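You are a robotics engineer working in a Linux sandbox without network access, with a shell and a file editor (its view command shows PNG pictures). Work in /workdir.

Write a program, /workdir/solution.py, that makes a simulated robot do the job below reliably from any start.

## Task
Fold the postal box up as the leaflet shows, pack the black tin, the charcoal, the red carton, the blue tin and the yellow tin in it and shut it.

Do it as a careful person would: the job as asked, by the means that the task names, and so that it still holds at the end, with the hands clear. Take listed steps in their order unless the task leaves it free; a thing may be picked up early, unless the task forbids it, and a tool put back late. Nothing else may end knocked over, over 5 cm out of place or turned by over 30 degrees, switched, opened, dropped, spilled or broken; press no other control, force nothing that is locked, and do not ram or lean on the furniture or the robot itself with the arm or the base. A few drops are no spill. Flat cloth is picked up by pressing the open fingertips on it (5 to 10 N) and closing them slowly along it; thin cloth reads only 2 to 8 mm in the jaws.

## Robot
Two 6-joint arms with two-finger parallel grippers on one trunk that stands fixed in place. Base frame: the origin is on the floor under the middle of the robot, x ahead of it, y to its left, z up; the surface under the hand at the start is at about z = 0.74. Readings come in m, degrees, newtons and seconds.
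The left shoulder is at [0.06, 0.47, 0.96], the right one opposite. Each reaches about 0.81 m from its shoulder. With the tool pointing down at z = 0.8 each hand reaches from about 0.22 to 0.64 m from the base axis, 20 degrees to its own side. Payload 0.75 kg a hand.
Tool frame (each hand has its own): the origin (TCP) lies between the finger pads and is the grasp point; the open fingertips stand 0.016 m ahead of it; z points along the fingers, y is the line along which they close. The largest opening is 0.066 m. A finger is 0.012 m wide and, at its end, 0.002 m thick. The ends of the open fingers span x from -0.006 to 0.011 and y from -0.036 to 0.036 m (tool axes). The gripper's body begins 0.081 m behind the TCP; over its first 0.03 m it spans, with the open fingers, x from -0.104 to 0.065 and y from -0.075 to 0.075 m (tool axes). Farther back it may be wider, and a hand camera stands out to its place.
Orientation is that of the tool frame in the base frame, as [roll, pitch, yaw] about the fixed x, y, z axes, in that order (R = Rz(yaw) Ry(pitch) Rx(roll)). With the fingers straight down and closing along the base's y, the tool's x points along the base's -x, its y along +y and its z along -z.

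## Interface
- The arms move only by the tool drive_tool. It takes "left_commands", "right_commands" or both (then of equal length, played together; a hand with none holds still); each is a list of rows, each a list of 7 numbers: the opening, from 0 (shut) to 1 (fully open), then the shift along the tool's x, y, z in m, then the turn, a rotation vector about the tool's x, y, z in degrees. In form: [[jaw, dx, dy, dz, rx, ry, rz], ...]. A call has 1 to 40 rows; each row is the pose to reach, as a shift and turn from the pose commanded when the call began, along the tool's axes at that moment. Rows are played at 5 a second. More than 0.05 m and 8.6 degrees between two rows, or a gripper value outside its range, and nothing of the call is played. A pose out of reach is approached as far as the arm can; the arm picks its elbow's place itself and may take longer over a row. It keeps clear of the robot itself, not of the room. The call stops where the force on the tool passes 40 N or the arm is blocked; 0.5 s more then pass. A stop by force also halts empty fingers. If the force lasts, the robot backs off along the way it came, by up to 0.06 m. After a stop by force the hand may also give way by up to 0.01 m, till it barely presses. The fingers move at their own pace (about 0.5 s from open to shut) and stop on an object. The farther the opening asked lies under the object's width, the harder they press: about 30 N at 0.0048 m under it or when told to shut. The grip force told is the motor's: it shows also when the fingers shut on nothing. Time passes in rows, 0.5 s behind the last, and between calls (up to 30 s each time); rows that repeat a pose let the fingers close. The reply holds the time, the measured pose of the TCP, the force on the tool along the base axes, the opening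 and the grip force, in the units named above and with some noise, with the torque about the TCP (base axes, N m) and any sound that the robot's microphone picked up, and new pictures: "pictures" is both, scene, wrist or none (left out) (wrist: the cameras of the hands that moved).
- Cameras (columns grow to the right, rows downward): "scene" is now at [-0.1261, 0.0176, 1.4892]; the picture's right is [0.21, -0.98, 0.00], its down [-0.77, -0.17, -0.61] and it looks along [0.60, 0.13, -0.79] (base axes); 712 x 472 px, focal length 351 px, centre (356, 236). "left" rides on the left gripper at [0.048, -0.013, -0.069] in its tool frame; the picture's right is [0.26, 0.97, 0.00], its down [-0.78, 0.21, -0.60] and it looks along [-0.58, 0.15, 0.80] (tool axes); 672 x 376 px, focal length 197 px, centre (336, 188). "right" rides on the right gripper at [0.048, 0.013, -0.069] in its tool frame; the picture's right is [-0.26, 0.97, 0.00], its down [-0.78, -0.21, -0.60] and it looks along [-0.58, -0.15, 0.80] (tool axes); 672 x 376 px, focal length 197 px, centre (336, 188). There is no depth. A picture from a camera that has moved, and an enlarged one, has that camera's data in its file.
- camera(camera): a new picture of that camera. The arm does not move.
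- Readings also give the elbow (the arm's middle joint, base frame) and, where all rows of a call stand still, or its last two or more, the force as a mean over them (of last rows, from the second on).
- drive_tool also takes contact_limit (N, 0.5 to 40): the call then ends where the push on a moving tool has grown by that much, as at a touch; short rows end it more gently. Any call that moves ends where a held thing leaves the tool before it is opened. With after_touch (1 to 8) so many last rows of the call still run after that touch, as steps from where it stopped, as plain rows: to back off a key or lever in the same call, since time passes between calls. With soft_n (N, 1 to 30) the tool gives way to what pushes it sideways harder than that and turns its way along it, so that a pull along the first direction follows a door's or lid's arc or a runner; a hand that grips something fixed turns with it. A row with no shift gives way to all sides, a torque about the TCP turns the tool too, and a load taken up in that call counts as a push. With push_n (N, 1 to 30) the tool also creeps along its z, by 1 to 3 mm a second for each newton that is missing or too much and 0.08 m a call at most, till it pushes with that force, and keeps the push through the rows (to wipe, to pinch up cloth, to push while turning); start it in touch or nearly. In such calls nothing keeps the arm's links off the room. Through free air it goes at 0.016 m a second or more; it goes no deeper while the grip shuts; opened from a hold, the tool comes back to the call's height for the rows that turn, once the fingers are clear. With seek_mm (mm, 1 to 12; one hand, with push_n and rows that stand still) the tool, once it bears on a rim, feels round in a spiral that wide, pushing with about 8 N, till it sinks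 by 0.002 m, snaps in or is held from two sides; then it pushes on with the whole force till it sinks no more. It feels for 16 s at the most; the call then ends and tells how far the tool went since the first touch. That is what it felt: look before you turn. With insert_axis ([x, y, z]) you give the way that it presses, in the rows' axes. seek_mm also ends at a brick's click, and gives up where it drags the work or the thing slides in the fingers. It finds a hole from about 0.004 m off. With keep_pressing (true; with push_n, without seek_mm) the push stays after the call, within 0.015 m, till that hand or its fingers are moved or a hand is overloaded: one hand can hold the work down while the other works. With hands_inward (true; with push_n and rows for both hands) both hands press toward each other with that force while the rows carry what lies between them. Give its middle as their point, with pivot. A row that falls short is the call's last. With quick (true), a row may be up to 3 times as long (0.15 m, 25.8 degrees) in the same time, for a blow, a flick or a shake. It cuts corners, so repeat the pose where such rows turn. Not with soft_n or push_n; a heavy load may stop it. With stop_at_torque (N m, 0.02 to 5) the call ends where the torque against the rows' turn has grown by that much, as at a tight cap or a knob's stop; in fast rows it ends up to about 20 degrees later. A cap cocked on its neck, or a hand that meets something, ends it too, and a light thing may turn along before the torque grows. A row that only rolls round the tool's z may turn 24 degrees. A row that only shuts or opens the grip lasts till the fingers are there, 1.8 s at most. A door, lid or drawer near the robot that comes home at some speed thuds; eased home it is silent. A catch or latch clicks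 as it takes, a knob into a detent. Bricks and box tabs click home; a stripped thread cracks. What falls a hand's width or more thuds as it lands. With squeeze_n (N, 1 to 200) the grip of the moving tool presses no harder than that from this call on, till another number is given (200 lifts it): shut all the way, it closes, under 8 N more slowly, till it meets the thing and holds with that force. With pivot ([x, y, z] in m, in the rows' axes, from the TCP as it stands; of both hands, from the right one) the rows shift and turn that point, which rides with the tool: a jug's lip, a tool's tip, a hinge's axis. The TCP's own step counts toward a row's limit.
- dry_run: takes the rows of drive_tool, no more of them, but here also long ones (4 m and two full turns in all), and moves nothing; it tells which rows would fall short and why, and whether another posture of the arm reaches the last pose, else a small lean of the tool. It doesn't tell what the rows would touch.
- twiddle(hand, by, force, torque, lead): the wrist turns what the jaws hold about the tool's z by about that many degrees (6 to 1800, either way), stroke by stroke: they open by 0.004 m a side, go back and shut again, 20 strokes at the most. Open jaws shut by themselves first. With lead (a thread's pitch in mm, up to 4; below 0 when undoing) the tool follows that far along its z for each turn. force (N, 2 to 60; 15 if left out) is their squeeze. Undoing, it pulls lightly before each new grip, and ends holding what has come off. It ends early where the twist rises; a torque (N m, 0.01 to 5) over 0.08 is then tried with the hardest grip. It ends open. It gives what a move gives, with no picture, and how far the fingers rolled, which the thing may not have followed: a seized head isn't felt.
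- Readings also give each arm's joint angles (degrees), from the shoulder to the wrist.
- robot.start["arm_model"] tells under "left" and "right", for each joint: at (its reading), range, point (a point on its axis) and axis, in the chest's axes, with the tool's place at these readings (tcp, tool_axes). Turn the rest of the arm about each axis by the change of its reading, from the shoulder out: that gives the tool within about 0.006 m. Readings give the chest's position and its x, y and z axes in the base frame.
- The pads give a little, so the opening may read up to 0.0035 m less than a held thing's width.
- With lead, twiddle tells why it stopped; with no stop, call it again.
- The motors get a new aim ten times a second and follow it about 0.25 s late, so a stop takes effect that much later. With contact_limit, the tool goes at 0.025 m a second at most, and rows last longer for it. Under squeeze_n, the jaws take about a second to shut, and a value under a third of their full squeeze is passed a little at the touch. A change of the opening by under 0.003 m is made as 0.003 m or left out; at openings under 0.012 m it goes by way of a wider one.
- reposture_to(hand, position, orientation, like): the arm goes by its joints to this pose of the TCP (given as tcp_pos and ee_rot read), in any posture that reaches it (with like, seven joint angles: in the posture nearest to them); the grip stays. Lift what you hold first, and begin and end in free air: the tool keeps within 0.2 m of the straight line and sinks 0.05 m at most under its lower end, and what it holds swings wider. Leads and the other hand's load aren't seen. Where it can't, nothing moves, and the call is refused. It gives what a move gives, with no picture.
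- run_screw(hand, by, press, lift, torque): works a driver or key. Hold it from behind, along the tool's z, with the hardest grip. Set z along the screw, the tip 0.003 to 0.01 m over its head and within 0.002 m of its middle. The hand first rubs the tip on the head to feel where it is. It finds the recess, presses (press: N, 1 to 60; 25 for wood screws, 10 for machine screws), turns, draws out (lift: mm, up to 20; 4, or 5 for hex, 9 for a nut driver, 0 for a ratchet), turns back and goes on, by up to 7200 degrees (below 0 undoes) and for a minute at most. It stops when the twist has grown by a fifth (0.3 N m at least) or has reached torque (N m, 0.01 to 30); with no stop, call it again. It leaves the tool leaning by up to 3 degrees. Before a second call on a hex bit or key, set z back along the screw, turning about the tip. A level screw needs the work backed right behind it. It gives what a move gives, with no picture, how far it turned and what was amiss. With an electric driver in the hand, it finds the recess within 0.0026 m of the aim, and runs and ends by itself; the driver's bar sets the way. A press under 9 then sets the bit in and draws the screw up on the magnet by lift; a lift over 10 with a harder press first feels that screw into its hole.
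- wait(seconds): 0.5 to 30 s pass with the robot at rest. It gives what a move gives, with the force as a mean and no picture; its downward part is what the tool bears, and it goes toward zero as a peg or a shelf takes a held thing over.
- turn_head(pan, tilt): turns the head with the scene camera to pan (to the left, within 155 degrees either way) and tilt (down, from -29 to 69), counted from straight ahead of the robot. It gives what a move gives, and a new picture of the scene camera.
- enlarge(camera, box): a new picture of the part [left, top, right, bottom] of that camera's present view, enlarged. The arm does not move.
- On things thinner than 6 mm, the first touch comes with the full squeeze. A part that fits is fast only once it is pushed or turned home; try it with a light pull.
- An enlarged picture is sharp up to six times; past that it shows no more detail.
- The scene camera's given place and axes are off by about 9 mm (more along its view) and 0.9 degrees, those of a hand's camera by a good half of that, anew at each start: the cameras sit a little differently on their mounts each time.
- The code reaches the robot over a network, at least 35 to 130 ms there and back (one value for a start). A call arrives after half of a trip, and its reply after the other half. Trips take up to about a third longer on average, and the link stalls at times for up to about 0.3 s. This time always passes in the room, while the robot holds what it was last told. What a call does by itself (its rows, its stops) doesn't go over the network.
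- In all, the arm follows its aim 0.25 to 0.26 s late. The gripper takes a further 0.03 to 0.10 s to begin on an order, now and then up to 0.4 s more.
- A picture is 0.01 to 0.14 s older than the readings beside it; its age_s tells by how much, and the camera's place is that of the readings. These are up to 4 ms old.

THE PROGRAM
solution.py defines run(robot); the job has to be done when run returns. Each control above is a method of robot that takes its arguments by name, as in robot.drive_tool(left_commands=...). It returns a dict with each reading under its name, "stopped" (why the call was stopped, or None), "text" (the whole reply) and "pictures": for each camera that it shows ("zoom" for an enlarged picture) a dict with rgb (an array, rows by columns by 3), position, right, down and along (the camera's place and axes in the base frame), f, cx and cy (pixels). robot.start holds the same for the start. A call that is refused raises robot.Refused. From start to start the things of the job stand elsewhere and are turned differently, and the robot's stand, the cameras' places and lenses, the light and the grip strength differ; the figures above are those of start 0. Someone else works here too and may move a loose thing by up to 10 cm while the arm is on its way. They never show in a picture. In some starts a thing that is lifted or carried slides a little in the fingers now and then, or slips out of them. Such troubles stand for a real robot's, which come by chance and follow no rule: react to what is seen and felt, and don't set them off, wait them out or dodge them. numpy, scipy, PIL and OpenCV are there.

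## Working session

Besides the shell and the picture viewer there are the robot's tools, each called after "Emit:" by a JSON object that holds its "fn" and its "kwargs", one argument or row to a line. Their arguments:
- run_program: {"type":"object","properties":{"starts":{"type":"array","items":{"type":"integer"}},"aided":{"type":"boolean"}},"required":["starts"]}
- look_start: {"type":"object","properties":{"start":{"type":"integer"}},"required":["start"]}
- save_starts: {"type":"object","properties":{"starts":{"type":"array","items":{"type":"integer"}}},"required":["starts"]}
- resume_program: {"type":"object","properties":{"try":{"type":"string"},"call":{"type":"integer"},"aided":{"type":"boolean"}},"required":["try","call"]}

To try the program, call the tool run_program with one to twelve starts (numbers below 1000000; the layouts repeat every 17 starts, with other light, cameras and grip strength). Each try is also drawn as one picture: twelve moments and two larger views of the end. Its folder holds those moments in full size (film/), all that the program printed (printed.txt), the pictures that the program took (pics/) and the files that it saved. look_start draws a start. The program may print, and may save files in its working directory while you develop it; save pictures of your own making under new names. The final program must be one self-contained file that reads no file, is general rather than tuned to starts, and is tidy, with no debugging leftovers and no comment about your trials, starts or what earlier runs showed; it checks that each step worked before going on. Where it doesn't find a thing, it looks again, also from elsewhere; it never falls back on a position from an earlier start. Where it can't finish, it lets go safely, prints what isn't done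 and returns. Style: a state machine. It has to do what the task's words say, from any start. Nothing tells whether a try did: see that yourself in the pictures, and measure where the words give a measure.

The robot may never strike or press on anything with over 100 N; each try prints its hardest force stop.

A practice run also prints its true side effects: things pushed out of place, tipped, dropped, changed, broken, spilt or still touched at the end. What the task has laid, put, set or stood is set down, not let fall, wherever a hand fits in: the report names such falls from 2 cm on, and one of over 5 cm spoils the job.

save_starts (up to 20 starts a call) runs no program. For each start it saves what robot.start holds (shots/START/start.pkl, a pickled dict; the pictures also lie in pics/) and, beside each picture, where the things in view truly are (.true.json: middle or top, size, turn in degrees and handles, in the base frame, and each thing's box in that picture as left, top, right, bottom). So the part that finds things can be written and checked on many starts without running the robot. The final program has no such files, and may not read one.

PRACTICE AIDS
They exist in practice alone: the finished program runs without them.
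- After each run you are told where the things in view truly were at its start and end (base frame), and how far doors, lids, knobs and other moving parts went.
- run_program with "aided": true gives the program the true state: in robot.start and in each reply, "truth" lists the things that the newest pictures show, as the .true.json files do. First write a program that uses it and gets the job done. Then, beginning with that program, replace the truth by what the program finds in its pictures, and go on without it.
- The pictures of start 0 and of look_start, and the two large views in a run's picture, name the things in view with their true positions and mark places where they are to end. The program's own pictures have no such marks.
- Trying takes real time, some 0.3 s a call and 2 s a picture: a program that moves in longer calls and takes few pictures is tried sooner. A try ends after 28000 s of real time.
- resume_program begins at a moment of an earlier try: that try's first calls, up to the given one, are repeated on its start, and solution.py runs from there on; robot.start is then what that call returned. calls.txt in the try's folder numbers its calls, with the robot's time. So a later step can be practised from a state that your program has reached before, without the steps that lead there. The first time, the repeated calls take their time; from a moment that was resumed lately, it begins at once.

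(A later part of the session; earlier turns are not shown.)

```bash
cd /workdir && cat src/i_lid.py src/j_pack.py src/k_shut.py
```

```text
# ------------------------------------------------------------------ the lid
# The left hand holds the tray by its front wall while the right one raises the lid and twists its wings and flap in.

GRASPS = [(x, pitch, lean) for lean in (0, 5) for x in (0.0, 0.04) for pitch in (10, 20, 30)]


def grasp_way(box, x, pitch, lean, opening=0.0, rise=0.0, force=0):
    """The double front wall between the fingers."""
    R = box.R @ tool_axes(Y, lean, pitch)
    return tip_way(box(x, -HALF_Y + 0.0033, 0.014 + rise), R, opening, force=-force * Z)


def grasp_ways(box, grasp):
    return [grasp_way(box, *grasp, 0.032, 0.06), grasp_way(box, *grasp, 0.032), grasp_way(box, *grasp, force=14)]


def take_front(arm, box, grasp, flip):
    top, low, down = grasp_ways(box, grasp)
    arm.jump(top, flip=flip)
    arm.move(top, low, low, low, step=0.02)
    arm.grip(0, 4)
    if not DOUBLE_WALL - 0.004 < arm.opening < DOUBLE_WALL + 0.004:
        raise Setback('the fingers missed the front wall')


def leave_front(arm):
    arm.move(arm.way._replace(wrench=NO_WRENCH))
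    arm.grip(0.028)
    arm.shift(0.07 * Z)


def plan_lid(rig, box, ways_for, options, places=()):
    """The right hand's waypoints and flip, and the left hand's grasp and flip, also for these places of the box."""
    left, right = rig.left, rig.right
    for grasp, left_flip in itertools.product(GRASPS, FLIPS):
        holding = grasp_ways(box, grasp) + [grasp_way(b, *grasp) for b in places]
        if left.strain(holding, left_flip, NOBODY) <= 0:
            beside = left.body_along(holding[2:], left_flip)
            for option in options:
                ways = ways_for(box, *option)
                for flip in FLIPS:
                    if right.strain(ways, flip, beside) <= 0:
                        return ways, flip, grasp, left_flip
            break
    raise Setback('the lid is out of reach')


def tipped(box, angle):
    """The box tipped up on the lower edge of its front wall."""
    edge = HALF_Y + CARD / 2
    x, y, z = box(0, edge * (cos(angle) - 1), edge * sin(angle))
    return box.but({'x': x, 'y': y, 'z': z, 'roll': angle})


def raise_ways(box, x, heading):
    """The lower fingertip goes in under the flap, swings the back wall upright, and comes back out."""
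    R, ways = tool_axes(turn(Z, heading) @ -box.y, 55), []
    for back, lid, force in RAISE:
        lifted = box.but({'back': back, 'lid': lid})
        ways.append(tip_way(lifted.on('flap', x, FLAP_Y + 0.01, -CARD / 2), R, OPEN, -1,
                            force * lifted.frame('flap')[0][:, 2]))
    return [shifted(ways[0], 0.1 * box.y + 0.02 * Z), shifted(ways[0], 0.085 * box.y), *ways,
            shifted(ways[-1], 0.04 * box.y + 0.02 * Z)]


RAISE = [(11, 6, 0), (22, 8, 2), (34, 8, 2), (48, 8, 2), (62, 8, 2), (76, 8, 2), (90, 14, 2), (90, 32, 2),
         (78, 22, 1), (62, 15, 0), (42, 8, 0)]
TIPPING = 15


def plan_raise(rig, box):
    keep_off_plate(box.but({'back': 25, 'lid': 8}))
    return plan_lid(rig, box, raise_ways, list(itertools.product((-0.04, 0), (0, -20, 20, -40))), [tipped(box, TIPPING)])


def raise_lid(rig, ways, flip, grasp, left_flip):
    left, right, box = rig.left, rig.right, rig.box
    take_front(left, box, grasp, left_flip)
    right.jump(ways[0], flip=flip)
    left.move(*[grasp_way(tipped(box, a), *grasp) for a in steps(0, TIPPING, 3)])
    right.move(*ways[:3], ways[2], step=0.015)
    show(right, 'under')
    left.move(*[grasp_way(tipped(box, a), *grasp, force=14 * (1 - a / TIPPING)) for a in steps(TIPPING, 0, 2)])
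    show(left, 'lowered')
    right.move(*ways[3:10], step=0.015)
    rig.call('wait', seconds=5)
    show(right, 'up')
    right.move(*ways[10:], step=0.02)
    leave_front(left)


def twist_way(box, name, spot, inward, angle, opening=0.0, rise=0.0):
    """A wing or the flap between the fingers. On the flat blank, their tips are at the spot and they point inward."""
    R, p = box.but({name: angle}).frame(name)
    return tip_way(p + R @ (spot - rise * inward), R @ np.column_stack([np.cross(Z, inward), Z, inward]), opening)


def twist_ways(box, name, spot, inward, far, back):
    """Take hold, lean the lid to this angle of the back wall, fold far, let it spring back, and let go."""
    start, rest, leaning = box[name], 0.62 * far, box.but({'back': back})

    def way(box, angle, *more):
        return twist_way(box, name, spot, inward, angle, *more)

    there = [way(box.but({'back': a}), start) for a in np.linspace(box['back'], back, 4)[1:]]
    home = [way(box.but({'back': a}), rest) for a in np.linspace(back, box['back'], 4)[1:]]
    return [way(box, start, 0.034, 0.055), way(box, start, 0.034), *there,
            *[way(leaning, a) for a in np.linspace(start, far, 13)[1:]],
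            *[way(leaning, a) for a in np.linspace(far, rest, 5)[1:]], *home, way(box, rest, 0.024, 0.05)]


def wing_ways(box, s, pitch, back):
    return twist_ways(box, ('wing', s), np.array([s * (LID_X + 0.026), 0.249, 0]),
                      np.array([-s * sin(pitch), -cos(pitch), 0]), 158, back)


def flap_ways(box, x, pitch, back):
    return twist_ways(box, 'flap', np.array([x, FLAP_Y + 0.013, 0]), np.array([-sin(pitch), -cos(pitch), 0]), 118, back)


def plan_wing(s, rig, box):
    return plan_lid(rig, box, wing_ways, [(s, pitch, back) for pitch in (30, 22, 15) for back in (box['back'], 66)])


def plan_flap(rig, box):
    return plan_lid(rig, box, flap_ways, [(0.04, pitch, box['back'] - less) for less in (0, 12) for pitch in (35, 50, 62)])


def twist(rig, ways, flip, grasp, left_flip):
    left, right = rig.left, rig.right
    take_front(left, rig.box, grasp, left_flip)
    left.move(grasp_way(rig.box, *grasp, force=7), grasp_way(rig.box, *grasp, force=14))
    right.jump(ways[0], flip=flip)
    right.move(ways[0], *ways[1:2] * 3, step=0.02)
    right.grip(0, 4)
    show(right, 'pinched')
    if right.opening < 0.0008:
        raise Setback('the fingers missed the lid')
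    right.move(*ways[2:11], step=0.015)
    show(right, 'half')
    right.move(*ways[11:17], step=0.015)
    rig.call('wait', seconds=7)
    show(right, 'twisted')
    right.move(*ways[17:-1], step=0.015)
    right.grip(0.024)
    right.move(ways[-1])
    leave_front(left)


# ------------------------------------------------------------------- packing
# The left hand grips each good across its width and sets it down in its place, where the wings and the flap pass it.

CARRY_LEVEL = TABLE + 0.057
RELEASE = 0.006
WALLS = [name for name in PANELS if name != 'floor']
SLOT_SHIFTS = [(0, 0), (-0.004, 0), (0.004, 0), (0, -0.004), (-0.008, 0), (0.008, 0)]


def hand_wires(opening):
    """Points close together on the edges of the fingers and of the hand, in the tool's frame."""
    h = np.arange(0, 0.09, 0.003)
    fingers = [TIP + np.column_stack([a * (0.006 + 0.3 * h), b * (opening / 2 + thick), -h])
               for a in (-1, 1) for b in (-1, 1) for thick in (0.09 * h, np.minimum(0.002 + 0.47 * h, 0.037))]
    return np.vstack(fingers + [np.linspace(p, (0, 0, -0.085), 24) for p in HAND_POINTS[:len(HAND_CORNERS) + 2]])


def good_way(good, pitch, offset, lean, gap=0.0, rise=0.0):
    """A good between the fingers, which are open by `gap` more than its width, or shut."""
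    opening = min(OPEN, good.width + gap)
    height = 0.003 + 0.006 * sin(pitch) + 0.4 * opening * abs(sin(lean)) + rise
    way = tip_way(good(0, -offset, height), tool_axes(good.x, lean, pitch), opening, ask=opening if gap else 0)
    return way._replace(picking=True)


def good_ways(good, pitch, offset, lean, gap):
    return [good_way(good, pitch, offset, lean, gap, rise) for rise in (max(0.02, CARRY_LEVEL - good['z']), 0)]


def hand_fits(rig, box, goods, ways):
    """Whether the hand, with its camera toward the robot's left, gets to the waypoints without touching anything."""
    points = ways[-1].p + hand_wires(ways[-1].opening) @ (ways[-1].R @ PACKING_FLIP).T
    return (min([box.distance(points, WALLS).min()] + [good.distance(points).min() for good in goods]) > 0.0015
            and rig.left.strain(ways, PACKING_FLIP) <= 0)


PACKING_FLIP = FLIPS[0]


def slot_of(box, name, shift=(0, 0), heading=0):
    x, y, z = box(*np.add(GOODS[name].slot, shift), CARD)
    return Good({'name': name, 'x': x, 'y': y, 'z': z, 'yaw': box['yaw'] + heading})


def in_place(box, good):
    """Whether a good lies on the floor, near its place and clear of the walls."""
    x, y, _ = box.local(good.pieces()[0]).T
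    return (np.linalg.norm(good.centre - slot_of(box, good.name).centre) < 0.014
            and np.abs(x).max() < 0.084 and -0.066 < y.min() and y.max() < 0.078)


def plan_good(name, rig, box):
    """How to take a good and how to set it down: each as the good there, pitch, offset, lean and gap."""
    def carried(good):
        """The good where it will be once the box, and what is in it, stands at the planned place."""
        if not rig.box.holds(good):
            return good
        x, y, z = box(*rig.box.local(good.centre))
        return good.but({'x': x, 'y': y, 'z': z, 'yaw': good['yaw'] + box['yaw'] - rig.box['yaw']})

    def first(places, others, *grasp):
        return next(((place, *grasp, lean, gap) for lean, gap, place in places
                     if hand_fits(rig, box, others, good_ways(place, *grasp, lean, gap))), None)

    good = carried(rig.goods[name])
    others = [carried(other) for other in rig.goods.values() if other.name != name]
    yaws = (180, 200, 160, 220, 135, 250, 110) if good.round else (180 + wrap(good['yaw']) % 180 - turn_ for turn_ in (0, 180))
    takes = list(itertools.product((0, -4, -8), (0.02, 0.012, 0.006), [good.but({'yaw': yaw}) for yaw in yaws]))
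    puts = [(lean, RELEASE, slot_of(box, name, shift, heading)) for shift in SLOT_SHIFTS for lean in (0, -5)
            for heading in ((0, 15, -15) if good.round else (0,))]
    grasps = ([(pitch, 0) for pitch in (0, 8, 14, 19)] if good.round else
              [(0, 0), (10, 0), (20, 0), (26, 0.006), (30, 0.01), (30, 0.018), (35, 0.01), (25, 0.024), (35, 0.02)])
    for grasp in grasps:
        put = first(puts, others, *grasp)
        take = put and first(takes, others, *grasp)
        if take:
            return take, put
    raise Setback(f'the {name} or its place is out of reach')


def hover_over(rig, take, put):
    """Bring the hand near a good, but not between it and the head's camera."""
    ways = good_ways(*take) + good_ways(*put)
    for shift in (0.045 * Z + 0.04 * Y, 0.02 * Z, 0 * Z):
        if rig.left.strain([shifted(ways[0], shift)], PACKING_FLIP) <= 0:
            return rig.left.jump(shifted(ways[0], shift), ways, flip=PACKING_FLIP)


def pack_good(rig, take, put):
    arm, good = rig.left, take[0]
    above, low = good_ways(*take)
    arm.move(arm.way._replace(opening=low.opening), above, above, shifted(low, 0.012 * Z), step=0.02)
    arm.move(low, low, step=0.005)
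    show(arm, 'down')
    if arm.here.p[2] - low.p[2] > 0.006:
        raise Setback(f'a finger came down on the {good.name}')
    arm.grip(0, 5)
    show(arm, 'gripped')
    if not 0.014 < arm.opening < good.width + 0.008:
        raise Setback(f'the fingers missed the {good.name}')
    held = arm.opening
    over, down = (way._replace(opening=0) for way in good_ways(*put))
    try:
        arm.move(above._replace(opening=0), over, over, step=0.02, carrying=True)
        show(arm, 'over')
        if arm.opening < held - 0.004:
            raise Setback(f'the {good.name} slipped from the fingers')
        arm.move(shifted(down, 0.012 * Z), step=0.012, carrying=True)
        arm.move(shifted(down, -0.002 * Z), shifted(down, -0.002 * Z), step=0.004, carrying=True)
        show(arm, 'set')
    except Setback:
        if arm.opening < held - 0.004:
            rig.trail = [{arm: [shifted(arm.here, (CARRY_LEVEL + 0.03 - arm.tip()[2]) * Z), arm.here]}]
        raise
    arm.move(down._replace(opening=0))
    arm.grip(held + RELEASE + 0.002)
    arm.shift(0.02 * Z, step=0.007)
    arm.move(over._replace(opening=arm.way.opening))


# ------------------------------------------------------------------ shutting
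# The right hand pushes the lid over, then bears on it with one finger and backs the box with the other,
# while a finger of the left hand pushes the flap in behind the front wall.

def on_lid(box, x, along, lid, back=90):
    """A spot on the outside of the lid, and the lid's inward normal."""
    lidded = box.but({'back': back, 'lid': lid})
    return lidded.on('lid', x, LID_Y + along, -CARD / 2), lidded.frame('lid')[0][:, 2]


def swing_ways(box, x, pitch):
    """The shut fingers swing the lid up and forward, and open."""
    ways = []
    for back, lid, along, lean, opening, force in (
            (box['back'] - 14, box['lid'], 0.07, 62, 0, 0), (box['back'], box['lid'], 0.07, 62, 0, 0),
            (62, 15, 0.07, 60, 0, 1.5), (78, 19, 0.068, 57, 0, 2.5), (90, 25, 0.065, 52, 0, 4),
            (90, 38, 0.061, 44, 0, 5), (90, 43, 0.059, 38, OPEN, 5)):
        spot, normal = on_lid(box, x, along, lid, back)
        ways.append(tip_way(spot, tool_axes(-box.y, lean, pitch), opening, 1, force * normal))
    return [shifted(ways[0], 0.05 * box.y), *ways]


def clamp_way(box, x, pitch, lid, force=5, backing=0):
    """The front finger on the lid and the other one behind the back wall."""
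    spot, normal = on_lid(box, x, 0.058, lid)
    lean = math.degrees(math.acos((box(0, HALF_Y + 0.0025) - spot) @ box.y / OPEN))
    return tip_way(spot, tool_axes(-box.y, lean, pitch), OPEN, 1, force * normal - backing * box.y)


def flap_way(box, heading, lid, flap, force=0):
    tucked = box.but({'back': 90, 'lid': lid, 'flap': flap})
    return tip_way(tucked.on('flap', 0, FLAP_Y + 0.027, -CARD / 2), tool_axes(turn(Z, heading) @ box.y, 50), 0, 0,
                   force * tucked.frame('flap')[0][:, 2])


def stop_ways(box, heading):
    """The shut fingers in front of the front wall, to keep the box from sliding."""
    low = tip_way(box(0, -HALF_Y - 0.003, 0.028), tool_axes(turn(Z, heading) @ box.y, 50), 0)
    return [shifted(low, -0.04 * box.y + 0.04 * Z), shifted(low, -0.03 * box.y), low]


def plan_shut(rig, box):
    left, right = rig.left, rig.right
    for heading, left_flip in itertools.product((0, 12, 24), FLIPS):
        pushing = stop_ways(box, heading) + [flap_way(box, heading, 70, a, 7) for a in (30, 106)]
        if left.strain(pushing, left_flip, NOBODY) <= 0:
            beside = left.body_along(pushing[-1:], left_flip)
            for x, pitch, flip in itertools.product((0, -0.04), (0, 10, -10), FLIPS):
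                ways = swing_ways(box, x, pitch) + [clamp_way(box, x, pitch, a, 12) for a in (52, 70, 90)]
                if right.strain(ways, flip, beside) <= 0:
                    return heading, left_flip, x, pitch, flip
    raise Setback('the lid is out of reach')


def shut_lid(rig, heading, left_flip, x, pitch, flip):
    left, right, box = rig.left, rig.right, rig.box
    stop, swing = stop_ways(box, heading), swing_ways(box, x, pitch)

    def clamp(*a):
        return clamp_way(box, x, pitch, *a)

    def push(*a):
        return flap_way(box, heading, *a)

    left.jump(stop[0], flip=left_flip)
    left.move(stop[0], *stop, step=0.015)
    right.jump(swing[0], flip=flip)
    right.move(swing[0], swing[0], *swing[:-1], step=0.012)
    show(right, 'swung')
    right.move(swing[-1], swing[-1], twist=0.7)
    show(right, 'opened')
    right.move(*[clamp(a) for a in steps(48, 70, 2)], clamp(70))
    show(right, 'clamped')
    left.move(stop[1], shifted(push(70, 30), -0.03 * box.y - 0.02 * Z), shifted(push(70, 30), -0.01 * box.y), push(70, 30), step=0.015)
    show(left, 'before')
    shares = np.linspace(0, 1, 8)
    rig.follow({left: [push(70, a) for a in (40, 50, 58)] + [push(70, 62 + 44 * k, 7 * k) for k in (*shares, 1, 1)],
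                right: [clamp(70)] * 3 + [clamp(70, 5 + 2 * k, 5 * k) for k in shares]})
    show(left, 'pushed'); show(right, 'pushed', False)
    rig.follow({left: [push(min(a, 77), 106 - 0.6 * (a - 70), 7) for a in steps(70, 81, 1)],
                right: [clamp(a, 7 + 0.4 * (a - 70), 5) for a in (*steps(70, 81, 1), 81, 81)]})
    show(left, 'in'); show(right, 'in', False)
    rig.follow({left: [shifted(left.way._replace(wrench=NO_WRENCH), k * (0.4 * Z - box.y)) for k in (0.003, 0.012, 0.03, 0.05)],
                right: [clamp(81, 11, b) for b in (2, 0)]})
    show(right, 'left gone')
    right.move(*[clamp(a, 12) for a in steps(81, 88, 1.5)])
    rig.call('wait', seconds=7)
    show(right, 'down')
    right.move(clamp(90, 0), shifted(clamp(90, 0), 0.006 * Z + 0.006 * box.y), shifted(clamp(90, 0), 0.07 * Z + 0.04 * box.y), step=0.015)
```

```bash
cd /workdir && cat src/f_sides.py src/g_ears.py src/h_front.py
```

```text
# ---------------------------------------------------------------- the sides
# A flat side offers no hold. One finger pins it beside its back ear while the other bows that ear up;
# the raised ear is a handle to bend the side up a little; then the side can be pinched and folded over.

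EAR_LENGTH = 0.0546
PIN_FORCE = 22
EAR_LIFT_PITCHES = 0, -8, -14, -20, -26
WRENCH_PITCHES = 0, 10, 20, 30
PINCH_POSES = [(lean, pitch) for lean in (25, 20) for pitch in (0, 10, 20, 30, 40)]


def ear_lift_way(box, s, pitch, lean, opening=OPEN, force=0, ask=None, pin=None):
    """The front finger on the side next to its back ear, the other one beyond that ear's end."""
    pin = box(s * 0.123, EAR_Y + EAR_LENGTH - 0.0615, CARD) if pin is None else pin
    return tip_way(pin, tool_axes(-box.y, lean, pitch), opening, 1, -force * Z, ask)


def ear_lift_ways(box, s, pitch):
    return [shifted(ear_lift_way(box, s, pitch, -5), 0.04 * Z), ear_lift_way(box, s, pitch, 5, force=PIN_FORCE),
            shifted(ear_lift_way(box, s, pitch, -49, 0.056, PIN_FORCE), -0.01 * box.y)]


def plan_lift(s, rig, box):
    return s, rig.right.first_that_fits(lambda a: ear_lift_ways(box, s, a), EAR_LIFT_PITCHES)


def lift_ear(rig, s, pitch):
    arm, box = rig.right, rig.box
    top, *rest = ear_lift_ways(box, s, pitch)
    arm.jump(top, rest, camera=box.x)
    arm.move(top, shifted(ear_lift_way(box, s, pitch, -4), 0.008 * Z), step=0.015)
    pin = arm.land(1)
    show(arm, 'landed %s' % ((pin - box(s * 0.123, EAR_Y + EAR_LENGTH - 0.0615, CARD)) @ box.R * 1000).round(1))
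    level = math.degrees(math.asin((CARD - 0.0004) / OPEN))

    def way(lean, opening=OPEN, force=PIN_FORCE, ask=None):
        return ear_lift_way(box, s, pitch, lean, opening, force, ask, pin)

    arm.move(way(-3, force=8), way(-1, force=14), way(1, force=20), way(level), way(level))
    show(arm, 'level %s' % ((arm.tip(-1) - pin) @ box.R * 1000).round(1))
    arm.move(*[way(level, w, ask=0.03) for w in (0.064, 0.063, 0.062, 0.062, 0.062, 0.062)], squeeze_n=9)
    show(arm, 'closed')
    gap = arm.opening + 0.0015 - EAR_LENGTH
    if not 0.003 < gap < 0.012:
        raise Setback('the finger missed the end of the ear')

    def raised(angle, opening=None, force=PIN_FORCE, ask=0.03):
        along, up = gap + EAR_LENGTH * cos(angle), EAR_LENGTH * sin(angle)
        return way(level - 1 - math.degrees(math.atan2(up, along)), opening or math.hypot(along, up), force, ask)

    arm.move(*[raised(a) for a in steps(0, 24, 3)])
    arm.move(*[raised(a) for a in steps(24, 58, 4)], *[raised(58)] * 22)
    show(arm, 'up')
    arm.move(raised(58, force=10), *[shifted(raised(58, w, 0, OPEN), 0.004 * Z) for w in (0.062, OPEN, OPEN)])
    arm.move(*[shifted(raised(a, OPEN, 0, OPEN), h * Z) for a, h in
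               ((45, 0.004), (30, 0.005), (20, 0.008), (12, 0.014), (6, 0.025), (0, 0.06))], squeeze_n=200)


def wrench_way(box, s, pitch, angle, ask=0.01):
    """The raised back ear held by its two edges, and turned with the side about the side's crease."""
    ear, inward = box['ear', s, BACK], -s * box.x
    height = max(0.0075, CARD / 2 + 0.033 * sin(ear) - 0.010)
    grip = np.array([s * 0.1198, EAR_Y + 0.033 * cos(ear) - 0.008 * np.tan(np.radians(pitch)), height])
    hinge = box(s * HALF_X, grip[1], CARD / 2)
    fold = turn(np.cross(Z, inward), angle)
    return tip_way(hinge + fold @ (box(*grip) - hinge), tool_axes(inward, -angle, s * pitch), 0.043, ask=ask)


def wrench_ways(box, s, pitch):
    return [shifted(wrench_way(box, s, pitch, box['side', s], OPEN), 0.06 * Z),
            wrench_way(box, s, pitch, box['side', s]), wrench_way(box, s, pitch, 58)]


def take_ear(arm, box, s, pitch, then):
    top, low, _ = wrench_ways(box, s, pitch)
    arm.jump(top, [low, *then])
    arm.move(top, low._replace(opening=OPEN), step=0.02)
    arm.grip(low.opening, 6)
    show(arm, 'ear gripped')
    if not 0.036 < arm.opening < 0.046:
        raise Setback('the fingers missed the ear')


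def leave_ear(arm):
    arm.grip(0.054)
    arm.shift(-0.07 * arm.way.R[:, 2])


def plan_wrench(s, rig, box):
    return s, rig.right.first_that_fits(lambda a: wrench_ways(box, s, a), WRENCH_PITCHES)


def wrench_side(rig, s, pitch):
    arm, box = rig.right, rig.box
    ways = [wrench_way(box, s, pitch, a) for a in steps(box['side', s], 60, 4)]
    take_ear(arm, box, s, pitch, ways[-2:-1])
    arm.move(*ways, *ways[-1:] * 30)
    show(arm, 'wrenched')
    arm.move(*[wrench_way(box, s, pitch, a) for a in steps(60, 33, 6)])
    leave_ear(arm)


def wall_way(box, s, angle, pitch, y=0.03, height=0.016, opening=0.0, force=0):
    """The side between the fingers while it stands at this angle."""
    inward = -s * box.x
    fold = turn(np.cross(Z, inward), angle - 90)
    return tip_way(box(s * HALF_X, y, CARD / 2) + fold @ Z * height, fold @ tool_axes(inward, 0, s * pitch), opening,
                   force=-force * Z)


def pinch_ways(box, s, lean, pitch):
    """The outer finger goes in under the leaning side; then the jaws close while they rise with its rim."""
    inward, start = -s * box.x, box['side', s]
    R = tool_axes(inward, lean, s * pitch)
    down = unit(R[:, 2] - box.y * (R[:, 2] @ box.y))

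    def rim(angle):
        return box(s * (HALF_X + WALL * cos(angle) + CARD / 2 * sin(angle)), 0.03, CARD / 2 + WALL * sin(angle))

    def way(angle, depth, slack):
        gap = reach * np.tan(np.radians(max(0, 90 - lean - angle))) + CARD
        return tip_way(rim(angle) + down * depth - inward * slack / 2, R, gap + slack, -1, ask=gap + slack - CARD * (slack < 0.003))

    reach = min(0.031, (rim(start)[2] - TABLE - 0.004) / cos(lean))
    return ([way(start, d, slack) for d, slack in ((-0.03, 0.022), (0, 0.018), (reach, 0.014), (reach, 0.014),
                                                   (reach, 0.014), (reach, 0.008), (reach, 0.004))]
            + [way(a, reach, 0) for a in (start, *steps(start, 90 - lean, 2.5))])


def overfold_way(box, s, angle, pitch, height=0.016):
    """A raised back ear stands on the back wall like a foot till the side leans far enough to flatten it."""
    foot = EAR_LENGTH * sin(max(0, box['ear', s, BACK])) * np.interp(angle, (90, 126, 144), (0, 0.6, 0))
    return shifted(wall_way(box, s, angle, pitch, height=height, force=np.interp(angle, (126, 144), (0, 4))), foot * Z)


def fold_side_ways(box, s, far, lean, pitch):
    return pinch_ways(box, s, min(lean, 90 - box['side', s]), pitch) + [overfold_way(box, s, a, pitch) for a in (90, far)]


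def plan_side(s, rig, box):
    """A side that lies low can only be pinched near its rim, which is enough to raise it for a second, deep pinch."""
    far = 145 if box['side', s] > 42 else 98
    return s, far, *rig.right.first_that_fits(lambda a: fold_side_ways(box, s, far, *a), PINCH_POSES)


def fold_side(rig, s, far, lean, pitch):
    arm, box = rig.right, rig.box
    ways = fold_side_ways(box, s, far, lean, pitch)
    arm.jump(ways[0], ways[1:], camera=box.y)
    arm.move(*ways[:7], step=0.015)
    show(arm, 'deep')
    arm.move(*ways[7:-2])
    arm.grip(0, 4)
    show(arm, 'pinched')
    if arm.opening < 0.0008:
        raise Setback('the fingers missed the side')
    start = max(90 - lean, box['side', s])
    height = max(0.016, (arm.tip()[2] - TABLE - CARD / 2) / sin(start))
    arm.move(*[overfold_way(box, s, a, pitch, height) for a in steps(start, far, 2.5)])
    rig.call('wait', seconds=7)
    show(arm, 'held')
    arm.move(*[wall_way(box, s, a, pitch, height=height) for a in steps(far, max(0.6 * far, start), 6)])
    arm.grip(0.024)
    arm.shift(0.03 * Z - 0.04 * arm.way.R[:, 2])


def hold_way(box, s, y, pitch, opening=0.0, rise=0.0, force=0):
    """A standing side between the fingers."""
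    way = wall_way(box, s, box['side', s], pitch, y, 0.018, opening, force)
    return shifted(way, -rise * way.R[:, 2])


def take_side(arm, box, s, y, pitch, then=(), beside=None):
    top, low = (hold_way(box, s, y, pitch, 0.03, rise) for rise in (0.065, 0))
    arm.jump(top, [low, *then], flip=arm.best_flip([top, low, *then], beside=beside))
    arm.move(top, low, low, low, step=0.02)
    arm.grip(0, 4)
    if arm.opening < 0.0008:
        raise Setback('the fingers missed the side')


def leave_side(arm):
    arm.move(arm.way._replace(wrench=NO_WRENCH))
    arm.grip(0.024)
    arm.shift(-0.07 * arm.way.R[:, 2])


# ----------------------------------------------------------------- the ears
# The left hand holds the blank down while the right one pinches an ear and twists it in.

def anchor_ways(box, x, heading, lean):
    """The shut fingers on the flat inner wall; they lean along the box, turned toward its far side by the heading."""
    spot = box(x, -0.164, CARD)
    R = tool_axes(turn(Z, heading) @ box.y, lean)
    return [tip_way(spot + 0.07 * Z, R, 0), tip_way(spot + 0.009 * Z, R, 0), tip_way(spot, R, 0, force=-12 * Z)]


def anchor(arm, ways, flip):
    top, low, down = ways
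    arm.jump(top, [low, down], flip=flip)
    arm.move(top, top, low, step=0.02)
    arm.land()
    arm.press(down.wrench[:3])


def lift_anchor(arm):
    arm.move(arm.way._replace(wrench=NO_WRENCH))
    arm.shift(0.08 * Z)


def ear_way(box, s, t, angle, pitch, side=85, opening=0.0, rise=0.0):
    """An ear between the fingers while it is turned in by this angle.

    The side is kept leaning out a little, or else a front ear's corner would catch in the floor's slot.
    """
    upright = turn(np.cross(Z, -s * box.x), side - 90)
    twist = turn(upright @ Z, s * t * angle) @ upright
    R = twist @ tool_axes(-s * box.x, 0, -s * t * pitch)
    spot = box(s * HALF_X, t * EAR_Y, CARD / 2) + twist @ (t * 0.031 * box.y + 0.027 * Z)
    return tip_way(spot - rise * R[:, 2], R, opening)


def ear_ways(box, s, t, pitch):
    start = box['ear', s, t]
    return ([ear_way(box, s, t, start, pitch, min(85, box['side', s]), 0.03, rise) for rise in (0.05, 0)]
            + [ear_way(box, s, t, a, pitch) for a in steps(start, EAR_TWIST, 36)])


EAR_PITCHES = 0, 7, 14
EAR_TWIST = 142


def plan_ear(s, t, rig, box):
    """The left hand's waypoints and flip, and the right hand's pitch."""
    pitches = [pitch for pitch in EAR_PITCHES if rig.right.can(ear_ways(box, s, t, pitch))]
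    if not pitches:
        raise Setback('an ear is out of reach')
    places = (-s * 0.072,) if t == FRONT else (0.03, -0.03)
    for x, heading, lean, flip in itertools.product(places, (-15, 0, 25), (35, 28, 42), FLIPS):
        ways = anchor_ways(box, x, heading, lean)
        if rig.left.strain(ways, flip) <= 0:
            beside = rig.left.body_along(ways[2:], flip)
            for pitch in pitches:
                if rig.right.can(ear_ways(box, s, t, pitch), beside):
                    return s, t, ways, flip, pitch
    raise Setback('no room for both hands at an ear')


def fold_ear(rig, s, t, ways, flip, pitch):
    arm, box = rig.right, rig.box
    anchor(rig.left, ways, flip)
    top, low, *rest = ear_ways(box, s, t, pitch)
    arm.jump(top, [low, *rest])
    arm.move(top, low, low, low, step=0.02)
    arm.grip(0, 4)
    if arm.opening < 0.0008:
        raise Setback('the fingers missed the ear')
    arm.move(*[ear_way(box, s, t, a, pitch) for a in steps(box['ear', s, t], EAR_TWIST, 6)])
    rig.call('wait', seconds=6)
    show(arm, 'twisted')
    arm.move(*[ear_way(box, s, t, a, pitch) for a in steps(EAR_TWIST, 86, 6)])
    arm.grip(0.02)
    arm.shift(0.06 * Z)
    lift_anchor(rig.left)


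# ----------------------------------------------------------- the front wall
# The right hand lifts the box by a side so that a finger of the left hand gets under the front strip and sweeps it
# up and over. Then the left hand pushes the strip down inside the box, straddles the wall and squeezes the tabs home.

# The angles of the strip's three creases, and the force that it takes to hold them.
SWEEP = [(16, 3, 3, 2), (35, 6, 5, 3), (50, 8, 6, 4), (65, 10, 7, 5), (80, 11, 8, 6), (90, 15, 9, 8), (90, 30, 10, 8),
         (90, 48, 11, 9), (90, 66, 12, 10), (90, 84, 13, 11)]
SPRING_BACK = [(88, 72, 10, 8), (78, 64, 6, 5), (66, 56, 3, 2), (52, 48, 0, 0), (40, 40, 0, 0)]
TUCK = [(66, 56, 3, 2), (78, 66, 6, 5), (88, 80, 10, 8), (90, 90, 13, 11), (90, 92, 24, 12), (90, 90, 38, 9),
        (90, 86, 54, 6), (90, 80, 70, 4), (90, 74, 88, 2), (90, 70, 104, 0)]
DOUBLE_WALL, ROLL_UP, ROLL_DOWN = 0.0096, 6.5, -8
HOLDS = [(NEAR, 0.025, 20), (NEAR, 0.042, 20), (NEAR, 0.034, 30), (NEAR, 0.026, 38)]


def on_strip(box, x, along, front, top, inner, force):
    """A spot on the outside of the inner wall, and the push there."""
    strip = box.but({'front': front, 'top': top, 'inner': inner})
    return strip.on('inner', x, INNER_Y - along, -CARD / 2), force * strip.frame('inner')[0][:, 2]


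def keep_off_plate(*boxes):
    """The robot's plate overhangs the table; card that is raised under it gets caught."""
    for box in boxes:
        x, _, z = np.vstack(box.pieces()).T
        if ((x < PLATE_EDGE - 0.004) & (z > TABLE + 0.05)).any():
            raise Setback('the card is too near the robot')


def hoisted(box, share=1.0):
    return box.but({'z': TABLE + 0.06 * share, 'roll': -6.5 * share})


def sweep_ways(box, x, heading):
    """The lower fingertip goes in under the strip, along SWEEP, and back out."""
    R, ways = tool_axes(turn(Z, heading) @ box.y, 47), []
    for stage in SWEEP + SPRING_BACK:
        spot, push = on_strip(box, x, 0.025, *stage)
        ways.append(tip_way(spot, R, OPEN, -1, push))
    first = ways[0]._replace(wrench=NO_WRENCH)
    return [shifted(first, -0.065 * box.y + 0.04 * Z), shifted(first, -0.045 * box.y + 0.004 * Z), first, *ways,
            shifted(ways[-1], 0.05 * Z - 0.03 * box.y)]


def tuck_ways(box, x, pitch):
    """The front fingertip pushes the strip over and down; the other finger closes in on the wall from outside."""
    start, _ = on_strip(box, x, 0.033, box['front'], box['top'], box['inner'], 0)
    ways = [tip_way(start - 0.022 * box.y + h * Z, tool_axes(box.y, 10, pitch), OPEN, 1) for h in (0.05, 0)]
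    for stage in TUCK:
        spot, push = on_strip(box, x, 0.033, *stage)
        lean = np.interp(stage[2], (38, 88), (10, -2))
        gap = (spot - box(0, -HALF_Y - CARD / 2)) @ box.y / cos(lean)
        opening = min(OPEN, gap + np.interp(stage[2], (10, 13, 24, 38), (0.03, 0.02, 0.006, 0)))
        pinching = np.interp(stage[2], (22, 60), (0, 1))
        ways.append(tip_way(spot, tool_axes(box.y, lean, pitch), opening, 1, push - pinching * (push @ box.y) * box.y,
                            opening - 0.003 * pinching))
    return ways + [rolled(ways[-1], box, ROLL_DOWN, 8)]


def rolled(way, box, angle, force=0, ask=0.0):
    """The fingers rolled about the wall that they hold; over 0 this lifts the inner one."""
    return tip_way(way.p + way.R @ TIP, turn(box.x, angle) @ way.R, 0, force=-force * Z, ask=ask)


def plan_pair(rig, box, ways_for, options, holds, places):
    """The left hand's waypoints and flip, and how the right one holds the box at each of these places meanwhile."""
    left, right = rig.left, rig.right

    def holding(hold):
        return [hold_way(box, *hold, force=12), hold_way(box, *hold, rise=0.065), *[hold_way(b, *hold) for b in places]]

    holds = [hold for hold in holds if right.can(holding(hold), NOBODY)]
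    for option in options if holds else ():
        ways = ways_for(box, *option)
        for flip in FLIPS:
            if left.strain(ways[::2], flip, NOBODY) <= 0:
                beside = left.body_along(ways[::2], flip)
                for hold in holds:
                    if right.can(holding(hold), beside):
                        return ways, flip, hold, beside
    raise Setback('the front wall is out of reach')


def plan_sweep(rig, box):
    keep_off_plate(hoisted(box))
    return plan_pair(rig, box, sweep_ways, itertools.product((0.065, 0.045), (22, 10, 34)), HOLDS, [hoisted(box)])


def plan_tuck(rig, box):
    return plan_pair(rig, box, tuck_ways, itertools.product((0.015, -0.015, 0.035), (10, 20, 30, 38)),
                     [*HOLDS, (FAR, 0.03, 15)], [])


def sweep_front(rig, ways, flip, hold, beside):
    left, right, box = rig.left, rig.right, rig.box
    entry, sweep, back = ways[:3], ways[3:3 + len(SWEEP)], ways[3 + len(SWEEP):]
    left.jump(entry[0], flip=flip)
    take_side(right, box, *hold, beside=beside)
    right.move(*[hold_way(hoisted(box, k), *hold) for k in steps(0, 1, 0.2)])
    left.move(*entry, entry[-1], step=0.015)
    show(left, 'under')
    right.move(*[hold_way(hoisted(box, k), *hold, force=12 * (1 - k)) for k in steps(1, 0, 0.125)])
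    left.move(*sweep, step=0.006)
    rig.call('wait', seconds=5)
    show(left, 'over')
    left.move(*back, step=0.012)
    show(left, 'back')
    leave_side(right)


def squeeze_wall(arm, box):
    """Close on the double wall. Rolling one way lifts the tabs over the floor, rolling back sinks them till they click."""
    R, clicks, roll = arm.way.R, arm.rig.clicks, 0
    for _ in range(8):
        arm.grip(0, 4)
        way = tip_way(arm.tip(), R, 0)
        if arm.opening > DOUBLE_WALL + 0.0012:
            arm.move(*[rolled(way, box, a) for a in (*steps(roll, ROLL_UP, 1.5), *[ROLL_UP] * 12)])
            roll = ROLL_UP
            show(arm, 'rolled up')
        if arm.opening < DOUBLE_WALL - 0.003:
            break
        closed = arm.opening <= DOUBLE_WALL + 0.0012
        if closed:
            arm.move(*[rolled(way, box, a, 8) for a in (*steps(roll, ROLL_DOWN, 1.5), *[ROLL_DOWN] * 6)])
            show(arm, 'rolled down')
            arm.move(arm.way._replace(wrench=NO_WRENCH))
            if arm.rig.clicks > clicks:
                return
        roll = ROLL_UP if closed else 0
        arm.grip(arm.opening + 0.005)
        arm.move(rolled(way, box, roll, ask=arm.way.opening), twist=3)
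    raise Setback('the tabs did not go into their slots')


def tuck_front(rig, ways, flip, hold, beside):
    left, right, box = rig.left, rig.right, rig.box
    take_side(right, box, *hold, beside=beside)
    right.move(hold_way(box, *hold, force=6), hold_way(box, *hold, force=12))
    left.jump(ways[0], flip=flip)
    left.move(*ways[:2], step=0.015)
    left.move(*ways[2:6], step=0.005)
    show(left, 'over')
    left.move(*ways[6:9], step=0.003)
    show(left, 'half')
    left.move(*ways[9:-1], step=0.003)
    show(left, 'down')
    squeeze_wall(left, box)
    left.grip(0.022)
    left.shift(0.08 * Z)
    leave_side(right)


def seat_ways(box, heading):
    """The flat back of the lower finger on top of the wall."""
    R = tool_axes(turn(Z, heading) @ box.y, 52)
    return [tip_way(box(0.015, -0.062, 0.0504 + rise), R, OPEN, -1, force * unit(0.25 * box.y - Z))
            for rise, force in ((0.04, 0), (0.004, 0), (0, 9), (0, 18), (0, 27))]


def plan_seat(rig, box):
    return seat_ways(box, rig.left.first_that_fits(lambda a: seat_ways(box, a), (10, 20, 0))),


def seat_front(rig, ways):
    arm = rig.left
    arm.jump(ways[0], ways)
    arm.move(*ways, *ways[-1:] * 12, step=0.015)
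    show(arm, 'seated')
    arm.move(*ways[::-1], step=0.015)
```

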